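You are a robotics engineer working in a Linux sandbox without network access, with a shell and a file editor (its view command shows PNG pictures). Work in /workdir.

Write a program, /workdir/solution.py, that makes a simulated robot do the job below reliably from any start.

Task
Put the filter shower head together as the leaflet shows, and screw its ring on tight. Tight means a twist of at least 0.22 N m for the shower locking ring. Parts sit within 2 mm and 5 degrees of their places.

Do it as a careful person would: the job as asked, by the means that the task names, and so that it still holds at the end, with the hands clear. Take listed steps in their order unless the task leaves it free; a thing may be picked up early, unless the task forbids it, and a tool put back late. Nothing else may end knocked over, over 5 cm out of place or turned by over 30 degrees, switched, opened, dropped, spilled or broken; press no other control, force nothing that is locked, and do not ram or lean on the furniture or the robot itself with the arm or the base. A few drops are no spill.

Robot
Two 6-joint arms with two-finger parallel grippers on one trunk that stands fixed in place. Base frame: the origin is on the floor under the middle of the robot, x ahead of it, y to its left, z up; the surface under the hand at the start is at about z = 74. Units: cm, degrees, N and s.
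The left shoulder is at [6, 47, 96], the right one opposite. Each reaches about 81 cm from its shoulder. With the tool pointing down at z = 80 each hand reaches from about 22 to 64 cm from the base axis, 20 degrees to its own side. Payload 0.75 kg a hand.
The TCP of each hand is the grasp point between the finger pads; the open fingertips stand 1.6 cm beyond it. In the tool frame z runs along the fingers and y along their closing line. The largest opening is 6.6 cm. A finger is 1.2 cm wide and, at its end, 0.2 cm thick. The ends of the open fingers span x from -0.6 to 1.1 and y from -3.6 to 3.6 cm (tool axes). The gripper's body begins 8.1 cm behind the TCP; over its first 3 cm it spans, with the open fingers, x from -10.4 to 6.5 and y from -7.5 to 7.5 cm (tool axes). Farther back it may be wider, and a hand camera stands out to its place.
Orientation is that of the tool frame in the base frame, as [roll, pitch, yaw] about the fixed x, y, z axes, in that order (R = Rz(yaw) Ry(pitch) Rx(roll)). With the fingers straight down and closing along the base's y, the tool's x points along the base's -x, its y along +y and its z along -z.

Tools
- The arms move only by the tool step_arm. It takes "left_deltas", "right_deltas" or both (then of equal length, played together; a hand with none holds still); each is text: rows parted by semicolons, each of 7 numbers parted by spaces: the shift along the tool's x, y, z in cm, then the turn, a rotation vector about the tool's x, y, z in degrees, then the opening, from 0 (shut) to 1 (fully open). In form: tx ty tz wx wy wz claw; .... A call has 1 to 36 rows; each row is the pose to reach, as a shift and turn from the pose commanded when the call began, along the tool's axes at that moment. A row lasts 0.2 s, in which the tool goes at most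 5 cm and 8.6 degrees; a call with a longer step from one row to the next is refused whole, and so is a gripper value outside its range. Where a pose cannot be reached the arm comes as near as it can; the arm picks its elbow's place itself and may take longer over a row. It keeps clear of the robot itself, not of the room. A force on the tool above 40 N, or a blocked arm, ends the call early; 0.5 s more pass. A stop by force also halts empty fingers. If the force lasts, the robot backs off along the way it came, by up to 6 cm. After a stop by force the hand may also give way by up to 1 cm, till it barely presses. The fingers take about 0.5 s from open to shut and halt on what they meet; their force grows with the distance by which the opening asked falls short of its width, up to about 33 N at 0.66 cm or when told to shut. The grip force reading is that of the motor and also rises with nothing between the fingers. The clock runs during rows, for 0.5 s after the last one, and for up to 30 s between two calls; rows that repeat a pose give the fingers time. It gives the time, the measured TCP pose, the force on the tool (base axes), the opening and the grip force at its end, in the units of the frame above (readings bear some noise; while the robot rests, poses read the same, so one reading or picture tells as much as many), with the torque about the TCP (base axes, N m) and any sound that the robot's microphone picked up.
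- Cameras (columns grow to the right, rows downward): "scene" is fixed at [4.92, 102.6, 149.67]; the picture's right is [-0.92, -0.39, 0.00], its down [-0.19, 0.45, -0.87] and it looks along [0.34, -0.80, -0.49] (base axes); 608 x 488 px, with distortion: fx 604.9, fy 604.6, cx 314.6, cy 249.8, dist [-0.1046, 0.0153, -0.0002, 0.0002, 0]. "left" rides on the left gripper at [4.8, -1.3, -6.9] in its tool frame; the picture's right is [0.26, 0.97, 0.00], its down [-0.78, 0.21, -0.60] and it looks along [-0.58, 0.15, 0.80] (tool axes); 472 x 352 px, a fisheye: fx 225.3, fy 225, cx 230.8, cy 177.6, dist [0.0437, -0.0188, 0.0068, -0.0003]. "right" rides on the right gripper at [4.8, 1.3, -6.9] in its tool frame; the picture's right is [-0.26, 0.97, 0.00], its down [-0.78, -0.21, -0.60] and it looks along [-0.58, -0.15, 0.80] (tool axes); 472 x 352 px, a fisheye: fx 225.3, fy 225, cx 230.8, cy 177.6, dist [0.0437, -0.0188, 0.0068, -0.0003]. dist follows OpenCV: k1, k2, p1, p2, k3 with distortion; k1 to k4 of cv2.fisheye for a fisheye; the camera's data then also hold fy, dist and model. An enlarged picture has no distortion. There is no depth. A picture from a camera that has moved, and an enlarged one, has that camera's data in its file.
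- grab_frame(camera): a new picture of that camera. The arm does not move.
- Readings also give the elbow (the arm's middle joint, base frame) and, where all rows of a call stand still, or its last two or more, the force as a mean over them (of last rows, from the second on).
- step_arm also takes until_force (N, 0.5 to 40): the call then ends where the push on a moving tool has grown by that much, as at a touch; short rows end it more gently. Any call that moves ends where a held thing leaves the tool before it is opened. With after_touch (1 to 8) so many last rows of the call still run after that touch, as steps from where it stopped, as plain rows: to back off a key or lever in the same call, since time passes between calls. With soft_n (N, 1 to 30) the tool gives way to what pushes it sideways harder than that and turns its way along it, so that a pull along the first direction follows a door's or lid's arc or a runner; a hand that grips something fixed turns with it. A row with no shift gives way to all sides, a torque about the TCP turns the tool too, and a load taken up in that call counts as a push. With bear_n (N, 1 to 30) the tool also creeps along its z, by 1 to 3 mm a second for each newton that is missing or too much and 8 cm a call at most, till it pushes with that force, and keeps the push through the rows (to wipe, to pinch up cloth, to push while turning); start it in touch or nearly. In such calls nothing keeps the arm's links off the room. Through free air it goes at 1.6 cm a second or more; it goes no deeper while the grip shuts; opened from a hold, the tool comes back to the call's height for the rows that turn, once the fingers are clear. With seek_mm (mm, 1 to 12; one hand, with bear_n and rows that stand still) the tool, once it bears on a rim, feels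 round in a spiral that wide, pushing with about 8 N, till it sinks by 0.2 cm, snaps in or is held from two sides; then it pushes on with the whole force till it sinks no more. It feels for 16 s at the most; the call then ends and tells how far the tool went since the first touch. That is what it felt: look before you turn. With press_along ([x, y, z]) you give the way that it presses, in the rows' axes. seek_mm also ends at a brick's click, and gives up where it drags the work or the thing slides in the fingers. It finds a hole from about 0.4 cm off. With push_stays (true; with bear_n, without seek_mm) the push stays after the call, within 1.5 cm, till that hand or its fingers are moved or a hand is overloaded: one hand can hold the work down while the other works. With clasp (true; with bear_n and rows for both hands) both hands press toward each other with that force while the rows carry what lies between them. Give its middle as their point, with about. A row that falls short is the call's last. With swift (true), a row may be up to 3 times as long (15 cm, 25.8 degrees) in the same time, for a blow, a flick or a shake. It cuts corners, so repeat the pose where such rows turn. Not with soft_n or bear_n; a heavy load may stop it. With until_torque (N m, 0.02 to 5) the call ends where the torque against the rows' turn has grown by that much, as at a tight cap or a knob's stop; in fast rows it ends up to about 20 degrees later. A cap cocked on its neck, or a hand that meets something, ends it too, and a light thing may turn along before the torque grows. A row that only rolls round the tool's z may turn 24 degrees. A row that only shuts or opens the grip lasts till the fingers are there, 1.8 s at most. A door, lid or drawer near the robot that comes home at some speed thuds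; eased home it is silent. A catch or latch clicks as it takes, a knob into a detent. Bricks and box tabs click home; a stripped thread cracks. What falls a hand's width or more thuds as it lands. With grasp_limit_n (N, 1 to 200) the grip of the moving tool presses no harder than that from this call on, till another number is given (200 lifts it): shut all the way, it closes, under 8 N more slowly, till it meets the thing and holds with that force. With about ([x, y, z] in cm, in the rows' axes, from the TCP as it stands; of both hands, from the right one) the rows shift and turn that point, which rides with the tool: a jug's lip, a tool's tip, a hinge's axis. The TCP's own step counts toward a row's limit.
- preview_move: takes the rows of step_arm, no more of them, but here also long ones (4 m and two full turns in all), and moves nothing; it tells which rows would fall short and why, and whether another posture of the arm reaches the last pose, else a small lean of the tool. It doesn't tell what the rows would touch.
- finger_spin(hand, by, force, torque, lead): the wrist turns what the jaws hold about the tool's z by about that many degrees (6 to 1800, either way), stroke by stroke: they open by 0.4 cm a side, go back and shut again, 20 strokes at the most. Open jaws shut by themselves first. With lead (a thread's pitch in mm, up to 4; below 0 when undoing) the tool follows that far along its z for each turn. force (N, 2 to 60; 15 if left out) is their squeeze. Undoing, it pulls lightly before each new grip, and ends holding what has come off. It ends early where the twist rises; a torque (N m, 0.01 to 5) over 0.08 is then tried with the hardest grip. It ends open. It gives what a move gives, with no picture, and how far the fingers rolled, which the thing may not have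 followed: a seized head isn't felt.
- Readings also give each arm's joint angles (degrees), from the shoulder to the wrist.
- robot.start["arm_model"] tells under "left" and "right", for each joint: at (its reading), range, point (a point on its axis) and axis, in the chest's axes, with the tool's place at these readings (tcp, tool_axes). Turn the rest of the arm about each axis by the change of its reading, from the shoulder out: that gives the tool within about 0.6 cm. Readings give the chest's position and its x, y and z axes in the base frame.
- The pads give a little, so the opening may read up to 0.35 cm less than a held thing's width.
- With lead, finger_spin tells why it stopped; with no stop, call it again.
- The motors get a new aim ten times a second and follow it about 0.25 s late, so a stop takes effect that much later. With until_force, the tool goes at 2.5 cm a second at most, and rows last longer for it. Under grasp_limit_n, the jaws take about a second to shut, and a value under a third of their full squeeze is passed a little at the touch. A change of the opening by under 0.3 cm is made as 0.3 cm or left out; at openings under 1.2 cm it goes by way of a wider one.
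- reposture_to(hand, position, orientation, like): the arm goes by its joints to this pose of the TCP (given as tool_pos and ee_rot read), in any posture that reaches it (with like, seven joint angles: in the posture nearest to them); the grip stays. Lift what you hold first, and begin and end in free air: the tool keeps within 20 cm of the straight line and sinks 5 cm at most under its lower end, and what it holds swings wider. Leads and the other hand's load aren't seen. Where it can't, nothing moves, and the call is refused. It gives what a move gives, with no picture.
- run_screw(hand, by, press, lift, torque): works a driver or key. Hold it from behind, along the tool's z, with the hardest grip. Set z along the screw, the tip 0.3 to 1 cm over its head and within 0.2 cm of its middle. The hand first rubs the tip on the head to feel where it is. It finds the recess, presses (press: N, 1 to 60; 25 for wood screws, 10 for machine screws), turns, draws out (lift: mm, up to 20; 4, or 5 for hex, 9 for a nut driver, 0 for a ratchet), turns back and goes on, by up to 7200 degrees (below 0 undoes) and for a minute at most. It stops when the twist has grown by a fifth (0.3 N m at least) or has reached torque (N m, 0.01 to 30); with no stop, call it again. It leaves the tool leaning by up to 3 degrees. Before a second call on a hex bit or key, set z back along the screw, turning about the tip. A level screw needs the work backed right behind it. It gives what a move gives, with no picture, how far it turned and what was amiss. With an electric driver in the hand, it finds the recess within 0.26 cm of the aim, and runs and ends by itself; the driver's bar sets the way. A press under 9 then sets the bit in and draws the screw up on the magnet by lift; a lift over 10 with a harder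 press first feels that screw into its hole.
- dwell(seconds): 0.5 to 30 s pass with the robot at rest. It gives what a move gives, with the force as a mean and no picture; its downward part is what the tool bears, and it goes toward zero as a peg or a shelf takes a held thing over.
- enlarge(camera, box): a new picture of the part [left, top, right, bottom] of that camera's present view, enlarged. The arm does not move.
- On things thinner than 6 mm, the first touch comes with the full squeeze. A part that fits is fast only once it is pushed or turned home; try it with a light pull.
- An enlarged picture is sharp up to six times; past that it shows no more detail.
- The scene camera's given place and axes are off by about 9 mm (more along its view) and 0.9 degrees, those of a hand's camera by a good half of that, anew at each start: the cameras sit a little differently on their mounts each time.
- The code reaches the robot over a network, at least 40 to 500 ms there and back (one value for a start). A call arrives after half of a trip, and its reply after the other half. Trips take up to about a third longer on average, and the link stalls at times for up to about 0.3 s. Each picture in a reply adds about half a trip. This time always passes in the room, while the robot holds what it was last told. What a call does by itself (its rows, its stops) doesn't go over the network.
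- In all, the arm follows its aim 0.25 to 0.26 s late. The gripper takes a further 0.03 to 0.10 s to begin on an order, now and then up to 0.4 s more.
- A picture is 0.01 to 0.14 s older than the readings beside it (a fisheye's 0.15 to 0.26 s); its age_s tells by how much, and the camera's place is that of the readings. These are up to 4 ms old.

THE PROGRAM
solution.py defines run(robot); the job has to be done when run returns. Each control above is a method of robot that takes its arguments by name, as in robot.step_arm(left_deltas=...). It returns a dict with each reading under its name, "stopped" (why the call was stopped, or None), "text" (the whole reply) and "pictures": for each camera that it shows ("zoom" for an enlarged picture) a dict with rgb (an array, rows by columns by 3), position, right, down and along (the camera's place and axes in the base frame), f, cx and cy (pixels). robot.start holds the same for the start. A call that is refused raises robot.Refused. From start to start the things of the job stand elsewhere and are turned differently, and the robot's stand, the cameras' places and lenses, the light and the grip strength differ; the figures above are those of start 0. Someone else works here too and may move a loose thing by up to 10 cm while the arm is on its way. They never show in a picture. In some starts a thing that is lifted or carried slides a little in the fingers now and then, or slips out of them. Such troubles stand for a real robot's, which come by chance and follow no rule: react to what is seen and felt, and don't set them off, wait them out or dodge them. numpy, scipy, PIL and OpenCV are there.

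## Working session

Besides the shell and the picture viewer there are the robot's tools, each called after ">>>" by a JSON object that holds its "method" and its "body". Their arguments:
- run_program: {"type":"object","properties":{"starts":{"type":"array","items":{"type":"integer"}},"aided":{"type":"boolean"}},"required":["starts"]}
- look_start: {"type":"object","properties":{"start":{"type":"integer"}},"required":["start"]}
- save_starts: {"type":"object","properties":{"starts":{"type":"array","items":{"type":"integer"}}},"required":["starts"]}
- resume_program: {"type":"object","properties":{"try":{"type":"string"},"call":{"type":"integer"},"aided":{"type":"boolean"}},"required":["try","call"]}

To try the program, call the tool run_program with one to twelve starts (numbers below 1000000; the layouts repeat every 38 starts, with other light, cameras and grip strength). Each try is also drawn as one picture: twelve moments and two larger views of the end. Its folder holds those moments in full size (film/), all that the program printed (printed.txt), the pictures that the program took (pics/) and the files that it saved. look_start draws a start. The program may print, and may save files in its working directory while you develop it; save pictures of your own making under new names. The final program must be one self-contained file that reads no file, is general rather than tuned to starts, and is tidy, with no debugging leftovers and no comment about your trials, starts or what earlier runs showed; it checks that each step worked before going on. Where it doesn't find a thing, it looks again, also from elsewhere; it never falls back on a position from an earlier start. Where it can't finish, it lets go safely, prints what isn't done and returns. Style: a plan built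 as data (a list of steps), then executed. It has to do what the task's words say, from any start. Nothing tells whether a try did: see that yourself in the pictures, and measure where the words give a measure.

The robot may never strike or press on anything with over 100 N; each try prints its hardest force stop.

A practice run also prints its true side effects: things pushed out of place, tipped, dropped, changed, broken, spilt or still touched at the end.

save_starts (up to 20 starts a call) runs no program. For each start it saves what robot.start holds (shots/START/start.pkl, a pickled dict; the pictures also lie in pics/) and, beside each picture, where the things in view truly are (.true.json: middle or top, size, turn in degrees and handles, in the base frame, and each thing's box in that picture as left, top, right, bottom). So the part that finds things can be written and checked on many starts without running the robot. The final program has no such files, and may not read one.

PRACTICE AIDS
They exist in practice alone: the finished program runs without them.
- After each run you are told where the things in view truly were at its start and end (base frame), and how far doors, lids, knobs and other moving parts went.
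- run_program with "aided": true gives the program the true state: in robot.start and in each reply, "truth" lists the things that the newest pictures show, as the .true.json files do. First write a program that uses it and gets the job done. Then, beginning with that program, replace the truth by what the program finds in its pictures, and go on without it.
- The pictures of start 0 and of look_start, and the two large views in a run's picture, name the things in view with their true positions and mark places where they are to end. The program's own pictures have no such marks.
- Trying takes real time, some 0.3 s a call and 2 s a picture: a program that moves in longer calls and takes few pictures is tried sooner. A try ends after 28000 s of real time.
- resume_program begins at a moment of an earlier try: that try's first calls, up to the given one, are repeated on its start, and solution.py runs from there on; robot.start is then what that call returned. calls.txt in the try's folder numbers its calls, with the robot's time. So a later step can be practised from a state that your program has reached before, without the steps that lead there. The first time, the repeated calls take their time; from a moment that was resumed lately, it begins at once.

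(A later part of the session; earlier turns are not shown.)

View /workdir/pics/m.png

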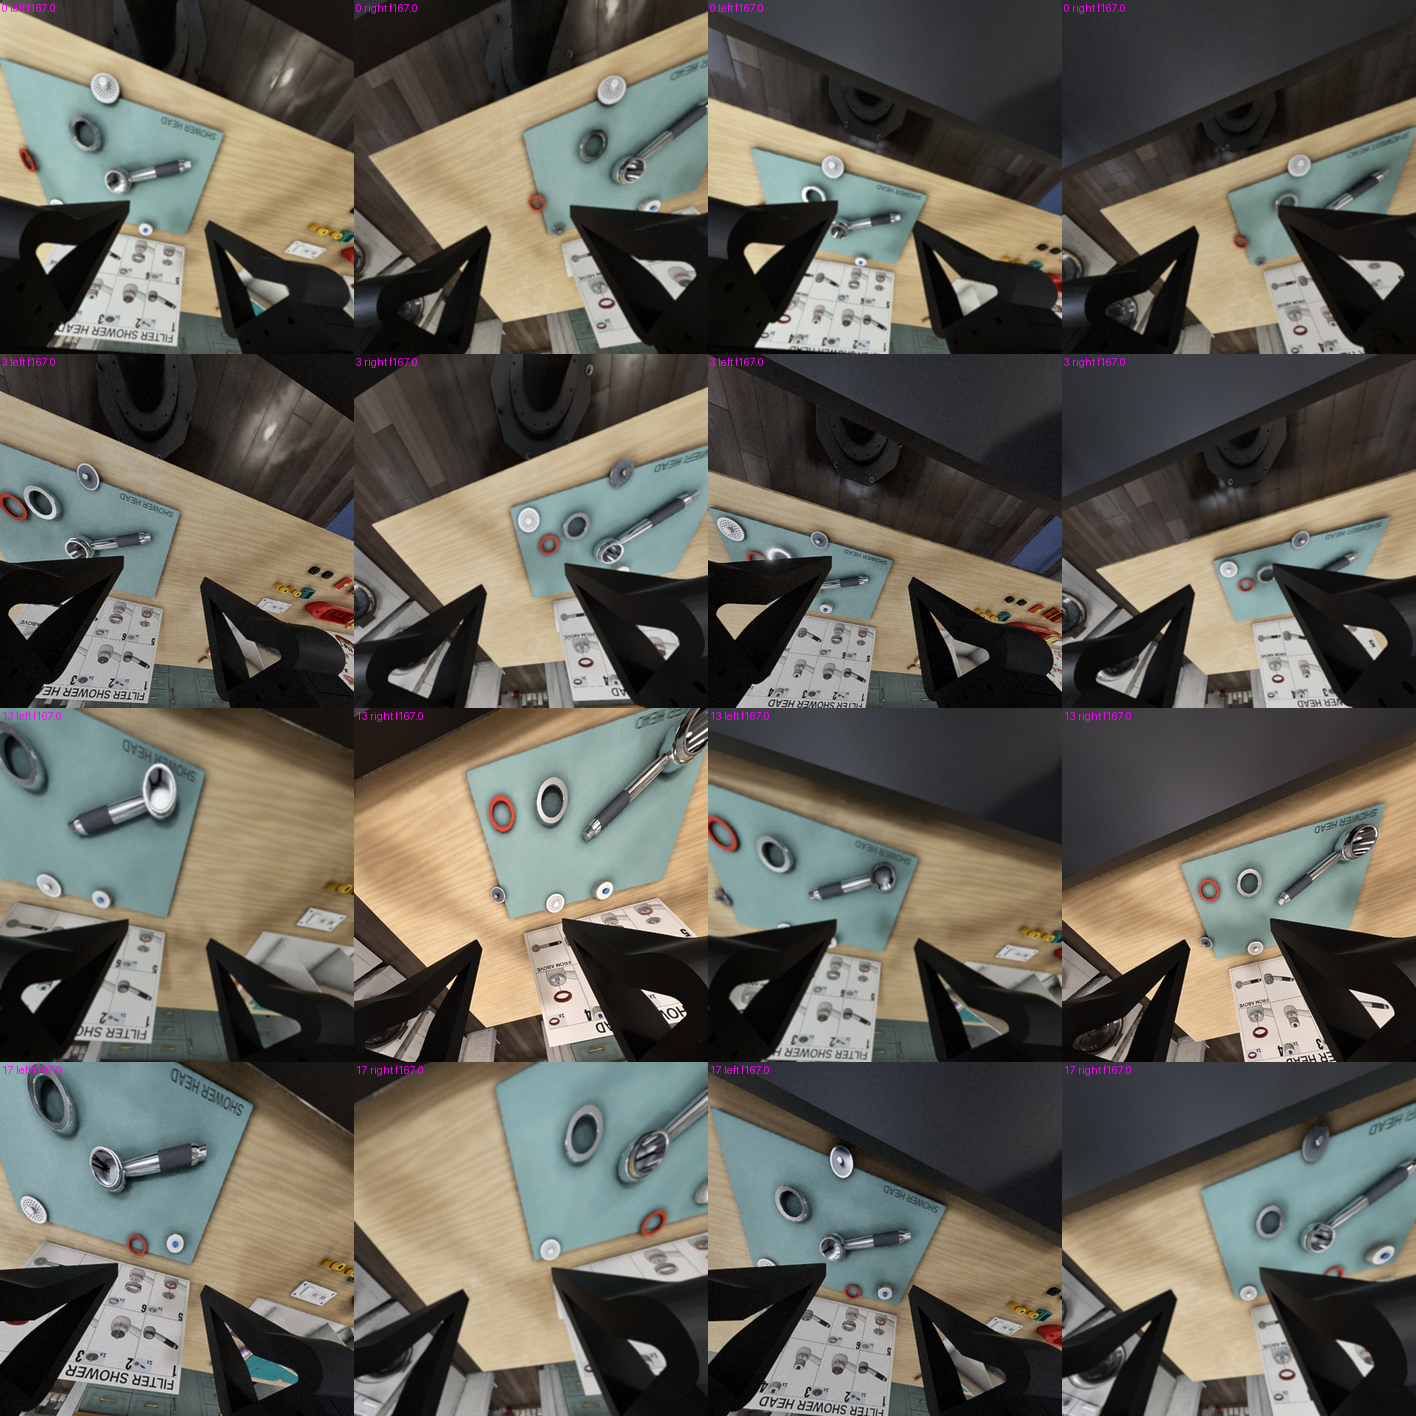

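```bash
cd /workdir && ls && wc -l src/*.py && cat src/a_geom.py src/b_arm.py
```

```text
data.py
dev.py
exp_base.py
fits.pkl
fits2.pkl
kin0.py
lay.py
mont.py
pics
runs
shots
shw.py
solution.py
src
start0
t1.py
t2.py
t3.py
t4.py
t5.py
t6.py
t7.py
t8.py
t9.py
vis0.py
x1.py
x2.py
x3.py
x4.py
x5.py
   77 src/a_geom.py
  177 src/b_arm.py
  219 src/c_vision.py
  146 src/d_plan.py
  111 src/e_job.py
   55 src/z_dev.py
  785 total
"""Put the filter shower head together and screw its locking ring on tight.

Units are cm, degrees, N and s.  A pose is a 4x4 matrix in the base frame.
"""
from dataclasses import dataclass

import cv2
import numpy as np
from scipy.optimize import least_squares
from scipy.spatial.transform import Rotation


class Trouble(Exception):
    """A step did not work out."""


# ---------------------------------------------------------------- geometry

UP = np.array([0.0, 0.0, 1.0])
norm = np.linalg.norm
inv = np.linalg.inv


def unit(v):
    return v / norm(v, axis=-1, keepdims=True)


def pose(place=(0, 0, 0), axes=np.eye(3)):
    T = np.eye(4)
    T[:3, :3], T[:3, 3] = axes, place
    return T


def shift(x=0.0, y=0.0, z=0.0):
    return pose((x, y, z))


def turn(axis, degrees):
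    i, j = {"x": (1, 2), "y": (2, 0), "z": (0, 1)}[axis]
    T = np.eye(4)
    T[i, i] = T[j, j] = np.cos(np.radians(degrees))
    T[j, i] = np.sin(np.radians(degrees))
    T[i, j] = -T[j, i]
    return T


def twist(step):
    """The pose for a shift and a rotation vector."""
    return pose(step[:3], Rotation.from_rotvec(step[3:], degrees=True).as_matrix())


def step_between(A, B):
    """Shift and rotation vector that lead from A to B, in A's axes."""
    D = inv(A) @ B
    return np.r_[D[:3, 3], Rotation.from_matrix(D[:3, :3]).as_rotvec(degrees=True)]


def stood(T, axis=UP):
    """T turned about its origin, the short way, till its z lies along axis."""
    across = np.cross(T[:3, 2], axis)
    spin = across * angle(T[:3, 2], axis) / max(norm(across), 1e-9)
    return pose(T[:3, 3], Rotation.from_rotvec(spin, degrees=True).as_matrix() @ T[:3, :3])


def angle(a, b):
    return np.degrees(np.arccos(np.clip(unit(a) @ unit(b), -1, 1)))


def apply(T, points):
    return np.asarray(points) @ T[:3, :3].T + T[:3, 3]


def apart(A, B):
    """Level distance between two poses."""
    return norm(A[:2, 3] - B[:2, 3])


# -------------------------------------------------------------------- arms

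SHOULDER = {"left": np.array([6.0, 47.0, 96.0]), "right": np.array([6.0, -47.0, 96.0])}
UPPER_ARM, FOREARM, HAND, ELBOW_SET = 30.594, 30.0, 20.0, 11.31
FULL_OPENING = 6.6
SAG = np.array([0.03, 0.5, 0.0, 0.25, 0.0, -0.18])
PLAY = np.array([0.15, 1.05, 0.42, 0.08, 0.21, 0.18])
FINGERS_DOWN = turn("y", 180)


def forward(side, q):
    """Tool pose for base, shoulder, elbow, forearm roll, wrist pitch and spin."""
    return (shift(*SHOULDER[side]) @ turn("z", q[0]) @ turn("y", q[1] + ELBOW_SET)
            @ shift(z=UPPER_ARM) @ turn("y", q[2] - ELBOW_SET) @ shift(z=FOREARM)
            @ turn("z", q[3]) @ turn("y", q[4]) @ turn("z", q[5]) @ shift(z=HAND))


def inverse(side, T):
    wrist = T[:3, 3] - HAND * T[:3, 2] - SHOULDER[side]
    span = min(norm(wrist), UPPER_ARM + FOREARM - 1e-3)
    base = np.degrees(np.arctan2(wrist[1], wrist[0]))
    slope = np.degrees(np.arctan2(norm(wrist[:2]), wrist[2]))
    rise, fall = (np.degrees(np.arccos((a * a + span * span - b * b) / (2 * a * span)))
                  for a, b in ((UPPER_ARM, FOREARM), (FOREARM, UPPER_ARM)))
    W = (turn("z", base) @ turn("y", slope + fall)).T[:3, :3] @ T[:3, :3]
    wrist_joints = np.arctan2(W[1, 2], W[0, 2]), np.arccos(W[2, 2]), np.arctan2(W[2, 1], -W[2, 0])
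    return np.r_[base, slope - rise - ELBOW_SET, rise + fall + ELBOW_SET, np.degrees(wrist_joints)]


def camera_pose(picture):
    U, _, V = np.linalg.svd(np.array([picture[k] for k in ("right", "down", "along")]).T)
    return pose(picture["position"], U @ V)


class Arm:
    """One arm with its camera; takes and gives poses freed of the readings' errors."""

    def __init__(self, robot, side):
        self.robot, self.side = robot, side
        self.error = np.zeros(6)
        self.sightings = []
        self.play = PLAY.copy()
        self.claw = 1.0
        self.read(robot.start)
        self.lose_command()
        self.lens = robot.start["pictures"][side]
        self.mount = inv(self.pose) @ camera_pose(self.lens)

    def read(self, reply):
        axes = Rotation.from_euler("xyz", reply[self.side + "_ee_rot"], degrees=True).as_matrix()
        self.joints = inverse(self.side, pose(reply[self.side + "_tool_pos"], axes))
        self.opening = reply[self.side + "_opening"]

    def lose_command(self):
        self.way = np.zeros(6)
        self.command = self.joints - SAG

    @property
    def pose(self):
        return forward(self.side, self.joints + self.error)

    def solve(self, T):
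        return inverse(self.side, T) - self.error

    def strain(self, T):
        """Degrees by which a pose lies outside the joints' comfortable ranges."""
        q = self.solve(T)
        low, high = (-90, -40, 36, -80, 12, -165), (90, 68, 150, 80, 122, 165)
        beyond = max(0, norm(T[:3, 3] - HAND * T[:3, 2] - SHOULDER[self.side]) - 60)
        return np.maximum(np.maximum(low - q, q - high), 0).sum() + 10 * beyond

    def calibrate(self, seen, height=None):
        """Learn the joints' zero errors from a thing that is known to stand level."""
        self.sightings.append((self.joints, inv(self.pose) @ seen, height))

        def misfit(error):
            out = [error / 2.0]
            for joints, in_tool, z in self.sightings:
                T = forward(self.side, joints + error) @ in_tool
                out += [np.degrees(T[:2, 2]) / 0.6, [] if z is None else [(T[2, 3] - z) / 0.25]]
            return np.concatenate(out)

        self.error = least_squares(misfit, self.error, loss="soft_l1", f_scale=2).x
        return self.pose @ self.sightings[-1][1]

    def path(self, targets, pace):
        """Joint readings along straight lines through the targets."""
        here, out = self.joints, []
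        for target in targets:
            there = self.solve(target)
            A, B = forward(self.side, here), forward(self.side, there)
            rows = max(norm(B[:3, 3] - A[:3, 3]) / pace, abs(there[5] - here[5]) / 7.5,
                       norm(step_between(A, B)[3:]) / 7.5, 1)
            for s in np.linspace(0, 1, int(np.ceil(rows)) + 1)[1:]:
                T = forward(self.side, here + s * (there - here))
                T[:3, 3] = A[:3, 3] + s * (B[:3, 3] - A[:3, 3])
                out.append(inverse(self.side, T))
            here = there
        return out

    def send(self, commands, **options):
        """Play joint commands as rows of step_arm."""
        poses = [forward(self.side, self.command)]
        for q in commands:
            A = poses[-1]
            step = step_between(A, forward(self.side, q))
            parts = int(max(norm(step[:3]) / 4.9, norm(step[3:]) / 8.4)) + 1
            poses += [A @ twist(step * (i + 1) / parts) for i in range(parts)]
        for first in range(0, len(poses) - 1, 36):
            rows = [np.r_[step_between(poses[first], T), self.claw] for T in poses[first + 1:first + 37]]
            text = ";".join(" ".join(f"{value:.3f}" for value in row) for row in rows)
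            reply = self.robot.step_arm(**{self.side + "_deltas": text}, **options)
            self.read(reply)
            if reply["stopped"]:
                self.lose_command()
                return reply["stopped"]
        self.command = commands[-1]
        return None

    def move(self, *targets, pace=3.5, rest=2, opening=None, free=True):
        """Go through the targets, leading each joint by its friction; gives the shortfall."""
        if opening is not None:
            self.claw = opening / FULL_OPENING
        start = last = self.joints
        commands = []
        for q in self.path(targets, pace):
            moving = abs(q - last) > 0.04
            self.way = np.where(moving, np.sign(q - last), self.way)
            last = np.where(moving, q, last)
            commands.append(last - SAG + self.way * self.play)
        stopped = self.send(commands + commands[-1:] * rest)
        if stopped:
            raise Trouble(f"the {self.side} arm was stopped: {stopped}")
        if free:
            if abs(last - start).max() < 3:
                self.play = np.clip(self.play + 0.25 * self.way * (last - self.joints), PLAY / 2, PLAY * 1.5)
            self.command = self.joints - SAG + self.way * self.play
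        return targets[-1][:3, 3] - self.pose[:3, 3]

    def settle(self, target, within=0.04, **options):
        """Come to rest at the target; the light wrist joints make up the last sideways error."""
        miss = self.move(target, rest=3, **options)
        for _ in range(4):
            here = self.pose
            along = miss @ here[:3, 2]
            across = miss - along * here[:3, 2]
            if abs(along) > 0.12 or norm(across) > 0.25:
                miss = self.move(target, rest=3)
            elif norm(across) > within:
                wrist = here @ shift(z=-HAND)
                self.move(stood(wrist, unit(target[:3, 3] - wrist[:3, 3])) @ shift(z=HAND))
                miss = target[:3, 3] - self.pose[:3, 3]
            else:
                break
        return miss

    def grip(self, opening, **options):
        self.claw = opening / FULL_OPENING
        self.send([self.command] * 3, **options)
        return self.opening

    def box_around(self, point, radius):
        """The part of the fisheye picture that shows a ball around a point."""
        v = apply(inv(self.pose @ self.mount), point)
        off = np.radians(angle(v, UP))
        bend = 1 + self.lens["dist"] @ off ** np.array([2, 4, 6, 8])
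        middle = self.lens["f"] * off * bend * unit(v[:2]) + (self.lens["cx"], self.lens["cy"])
        half = min(self.lens["f"] * radius / norm(v), 150)
        size = np.array(self.lens["rgb"].shape[1::-1])
        middle = np.clip(middle, half, size - half)
        return [int(c) for c in np.r_[middle - half, middle + half]]

    def look(self, box):
        picture = self.robot.enlarge(camera=self.side, box=box)["pictures"]["zoom"]
        return View(picture, self.pose @ self.mount)
```

```bash
cd /workdir && cat src/c_vision.py
```

```text
# ------------------------------------------------------------------ seeing

@dataclass
class Shape:
    """A round thing; z runs along its axis, from its main top face."""
    circles: list           # sharp edges: (radius, z)
    solids: list            # what blocks the view: (inner radius, outer radius, lowest z, highest z)

    @property
    def radius(self):
        return max(solid[1] for solid in self.solids)

    @property
    def foot(self):
        return min(solid[2] for solid in self.solids)

    @property
    def top(self):
        return max(solid[3] for solid in self.solids)


SHAPES = {
    "strainer": Shape([(2.08, -0.04), (2.08, -0.42), (1.81, 0), (0.5, 1.31), (0.38, 1.45)],
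                      [(0, 2.08, -0.42, -0.04), (0, 0.5, 0, 1.31), (0, 0.38, 0, 1.45)]),
    "filter": Shape([(2.08, -0.02), (2.08, -2.15), (0.7, 0.86), (0.6, 0.96), (0.69, 0)],
                    [(0, 2.08, -2.15, -0.02), (0, 0.69, 0, 0.86), (0, 0.6, 0, 0.96), (0, 2, -2.2, -2)]),
    "seal": Shape([(2.46, -0.02), (2.46, -0.2), (1.77, -0.04), (1.72, -0.62)],
                  [(1.77, 2.46, -0.2, -0.02), (1.72, 2.1, -0.62, -0.2), (1.85, 2.05, -0.8, 0)]),
    "plate": Shape([(2.53, -0.02), (2.53, -0.28), (0.7, 0.97), (0.69, 0)],
                   [(0, 2.53, -0.28, -0.02), (0, 0.69, 0, 0.97), (0, 1.7, -0.8, -0.2)]),
    "ring": Shape([(2.07, -0.02), (2.81, 0), (2.87, -0.26), (2.85, -1.88)],
                  [(2.07, 2.81, -0.2, -0.02), (2.5, 2.85, -1.88, -0.26), (2.55, 2.8, -2.0, 0)]),
    "body": Shape([(2.12, -0.08), (2.22, 0), (2.38, 0), (2.49, -0.14), (2.81, -1.42)],
                  [(2.12, 2.49, -1.42, -0.14), (2.22, 2.38, -0.14, 0), (2.12, 2.8, -4.6, -1.42)]),
}


def finger_corners(opening, side, back=-1.0):
    """A finger as a wedge in the tool frame: four corners at its tip, four farther back."""
    tip = np.array([[0.87, 0.0, 1.6], [-0.13, 0.0, 1.6], [0.87, 0.17, 1.6], [-0.13, 0.17, 1.6]])
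    flare = np.array([[0.2, 0.0, -1], [-0.33, 0.08, -1], [0.2, 0.44, -1], [-0.33, 0.44, -1]])
    return (np.vstack([tip, tip + flare * (1.6 - back)]) + (0, opening / 2, 0)) * (1, side, 1)


def gradients(image):
    return cv2.Sobel(image, -1, 1, 0, scale=1 / 8), cv2.Sobel(image, -1, 0, 1, scale=1 / 8)


def edge_tensor(image):
    """Per pixel: the edge's direction as a doubled angle (two values), and its energy."""
    gx, gy = gradients(image)
    return np.dstack([(gx * gx - gy * gy).sum(2), 2 * (gx * gy).sum(2), (gx * gx + gy * gy).sum(2)])


def sample(image, pixels):
    grid = pixels.reshape(-1, pixels.shape[-2], 2).astype(np.float32)
    return cv2.remap(image, grid, None, cv2.INTER_LINEAR).reshape(pixels.shape[:-1] + image.shape[2:])


class View:
    """An enlarged picture and the pose of its camera."""

    def __init__(self, picture, camera):
        self.rgb, self.camera = picture["rgb"], camera
        self.f, self.middle = picture["f"], np.array([picture["cx"], picture["cy"]]) - 0.5
        lab = cv2.cvtColor(self.rgb.astype(np.float32) / 255, cv2.COLOR_RGB2Lab)
        self.lab = cv2.GaussianBlur(lab, (0, 0), 0.8)
        self.tensor = edge_tensor(self.lab * np.float32([1, 1.5, 1.5]))
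        self.free = np.zeros(self.rgb.shape[:2], np.uint8)
        self.free[3:-3, 3:-3] = 1
        self.cover = []

    @property
    def eye(self):
        return self.camera[:3, 3]

    def pixels(self, points):
        v = (points - self.eye) @ self.camera[:3, :3]
        return self.f * v[..., :2] / np.maximum(v[..., 2:], 0.1) + self.middle

    def mask_fingers(self, tool, opening):
        for side in (-1, 1):
            corners = self.pixels(apply(tool, finger_corners(opening, side, -4)))
            hull = cv2.convexHull(np.round(corners).astype(np.int32))
            cv2.fillConvexPoly(self.free, hull, 0)
            cv2.polylines(self.free, [hull], True, 0, 9)
        return self

    def hidden(self, points, shape, T):
        """Which points the shape at T hides from the camera."""
        local, eye = apply(inv(T), points), apply(inv(T), self.eye)
        slope = (eye - local)[:, :2] / (eye - local)[:, 2:]
        nearest = -(local[:, :2] * slope).sum(1) / (slope * slope).sum(1)
        out = np.zeros(len(points), bool)
        for inner, outer, bottom, top in shape.solids:
            low, high = np.maximum(bottom - local[:, 2], 0), top - local[:, 2]
            least, first, last = (norm(local[:, :2] + slope * rise[:, None], axis=1)
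                                  for rise in (np.clip(nearest, low, high), low, high))
            out |= (high > low + 0.004) & (least < outer - 0.004) & (np.maximum(first, last) > inner + 0.004)
        return out

    def outline(self, shape, T, count=72):
        """Points on the edges that the camera can see, and the edges' directions there."""
        points, along = [], []
        for radius, z in shape.circles:
            a = np.linspace(0, 2 * np.pi, count if radius > 1.2 else count // 2, endpoint=False)
            points.append(np.c_[radius * np.cos(a), radius * np.sin(a), 0 * a + z])
            along.append(np.c_[-np.sin(a), np.cos(a), 0 * a])
        points, along = apply(T, np.vstack(points)), np.vstack(along) @ T[:3, :3].T
        seen = ~np.any([self.hidden(points, *thing) for thing in [(shape, T)] + self.cover], axis=0)
        return points[seen], along[seen]

    def nearest_edges(self, points, along, reach):
        """For each point: its normal in the picture, the way to the best edge, and how good that is."""
        at = self.pixels(points)
        normal = unit(self.pixels(points + 0.01 * along) - at)[:, ::-1] * (1, -1)
        offsets = np.arange(-reach - 1.0, reach + 2.0)
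        line = at[:, None] + normal[:, None] * offsets[:, None]
        tensor = sample(self.tensor, line)
        nx, ny = normal.T[:, :, None]
        energy = np.maximum(tensor[..., 0] * (nx * nx - ny * ny) + tensor[..., 1] * 2 * nx * ny, 0)
        before, here, after = (np.sqrt(energy[:, i:len(offsets) - 2 + i]) for i in range(3))
        way = offsets[1:-1] + 0.5 * (before - after) / np.minimum(before - 2 * here + after, -1e-6)
        way = np.clip(way, -2 * reach, 2 * reach)
        worth = energy[:, 1:-1] / (tensor[:, 1:-1, 2] + 4) * np.exp(-2 * (way / reach) ** 2)
        worth *= (here >= before) & (here > after) & (sample(self.free, line)[:, 1:-1] > 0)
        best = np.arange(len(points)), worth.argmax(1)
        return normal, way[best], worth[best]

    def snap(self, edges, T, reaches, stiffness, upright=0.0):
        """Move T till edges(T) lie on the picture's edges; gives it and the share that match."""
        score = 0.0
        for reach in reaches:
            points, along = edges(T)
            free = sample(self.free, self.pixels(points)[None])[0] > 0 if len(points) else []
            if np.sum(free) < 20:
                return T, 0.0
            points, along = points[free], along[free]
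            normal, way, worth = self.nearest_edges(points, along, reach)
            at, lever = self.pixels(points), np.radians(points - T[:3, 3])
            moves = list(np.eye(3)) + [np.cross(axis, lever) for axis in np.eye(3)]
            A = np.array([((self.pixels(points + 1e-3 * m) - at) * normal).sum(1) / 1e-3 for m in moves])
            lean = np.r_[0, 0, 0, np.degrees(np.cross(T[:3, 2], UP))]
            pull = upright * np.array([0, 0, 0, 1, 1, 0])
            step = np.linalg.solve((A * worth) @ A.T + np.diag(stiffness + pull), (A * worth) @ way + pull * lean)
            T = pose(T[:3, 3] + step[:3], twist(step)[:3, :3] @ T[:3, :3])
            score = worth.sum() / max(len(worth), 0.5 * len(free))
        return T, score

    def scan(self, shape, guess, spread, depths, tilts):
        """Poses around the guess, best first, by sliding the outline over the picture's edges."""
        cell, ray, distance = 0.08, unit(guess[:3, 3] - self.eye), norm(guess[:3, 3] - self.eye)
        plane = stood(pose(guess[:3, 3]), -ray)
        half, whole = int(3.4 / cell), int((3.4 + spread) / cell)
        x, y = np.meshgrid(*[np.arange(-whole, whole + 1) * cell] * 2)
        grid = self.pixels(apply(plane, np.dstack([x, y, 0 * x])))
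        soft = cv2.GaussianBlur(self.lab, (0, 0), 0.4 * cell * self.f / distance)
        tensor = edge_tensor(sample(soft, grid) * np.float32([1, 1.5, 1.5]))
        field = tensor[..., :2] / (tensor[..., 2:] + 16) * sample(self.free, grid)[..., None]

        def flat(points):
            way = points - self.eye
            return way @ plane[:3, :2] / (way @ ray)[:, None] * distance / cell

        found = []
        leans = [turn("z", a) @ turn("x", t) @ turn("z", -a) for t in tilts for a in range(0, 360, 45)]
        for T in [guess] + [guess @ lean for lean in leans]:
            points, along = self.outline(shape, T, 120)
            for depth in depths if len(points) else ():
                at = flat(points + depth * ray)
                tx, ty = unit(flat(points + depth * ray + 0.01 * along) - at).T
                column, row = np.clip(np.round(at).astype(int) + half, 0, 2 * half).T
                stencil = np.zeros((2 * half + 1, 2 * half + 1, 2), np.float32)
                np.add.at(stencil, (row, column), np.c_[ty * ty - tx * tx, -2 * tx * ty])
                _, score, _, peak = cv2.minMaxLoc(cv2.matchTemplate(field, stencil, cv2.TM_CCORR))
                spot = apply(plane, np.r_[np.add(peak, half - whole) * cell, 0])
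                place = self.eye + (spot - self.eye) * (1 + depth / distance)
                found.append((score / len(points), pose(place, T[:3, :3])))
        return [T for _, T in sorted(found, key=lambda entry: -entry[0])]

    def locate(self, shape, guess, spread=0.8, depths=(-0.6, 0, 0.6), tilts=(), upright=0.0):
        """The shape's pose near the guess, and the share of its edges that the picture shows."""
        stiffness = np.array([5, 5, 5, 0.002, 0.002, 0.002])
        fits = [self.snap(lambda T: self.outline(shape, T), start, (6, 5, 4, 3, 3, 2, 2, 2), stiffness, upright)
                for start in self.scan(shape, guess, spread, depths, tilts)[:3]]
        return max(fits, key=lambda fit: fit[1], default=(guess, 0.0))


def finger_edges(opening):
    """Points on the open fingers' silhouettes (tool frame), their directions and each finger's middle."""
    points, along, middles = [], [], []
    for side in (-1, 1):
        corner = finger_corners(opening, side)
        for a, b, count in ((2, 6, 24), (0, 1, 16), (1, 5, 24)):
            points.append(corner[a] + np.linspace(0.1, 0.9, count)[:, None] * (corner[b] - corner[a]))
            along += [unit(corner[b] - corner[a])] * count
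            middles += [corner.mean(0)] * count
    return np.vstack(points), np.array(along), np.array(middles)


def find_fingers(view, opening):
    """The tool's pose in a view whose camera is given in the tool frame, and how well it fits."""
    points, along, middles = finger_edges(opening)
    at = view.pixels(points)
    out = unit(view.pixels(points + 0.01 * along) - at)[:, ::-1] * (1, -1)
    out *= np.sign(((at - view.pixels(middles)) * out).sum(1))[:, None]
    light = np.log(np.maximum(view.lab[..., 0], 0) + 15)
    across = np.arange(-1.5, 1.51, 0.1)
    best, T = -np.inf, np.eye(4)
    for depth in across[::3]:
        shifts = apply(pose(axes=view.camera[:3, :3]), [(x, y, depth) for x in across for y in across])
        at = view.pixels(points + shifts[:, None])
        score = np.minimum(sample(light, at + 4 * out) - sample(light, at - 4 * out), 0.6).mean(1)
        if score.max() > best:
            best, T = score.max(), pose(shifts[score.argmax()])
    return view.snap(lambda T: (apply(T, points), along @ T[:3, :3].T), T, (8, 5, 3, 3, 3),
                     np.array([5, 5, 5, 1e5, 1e5, 1e5]))
```

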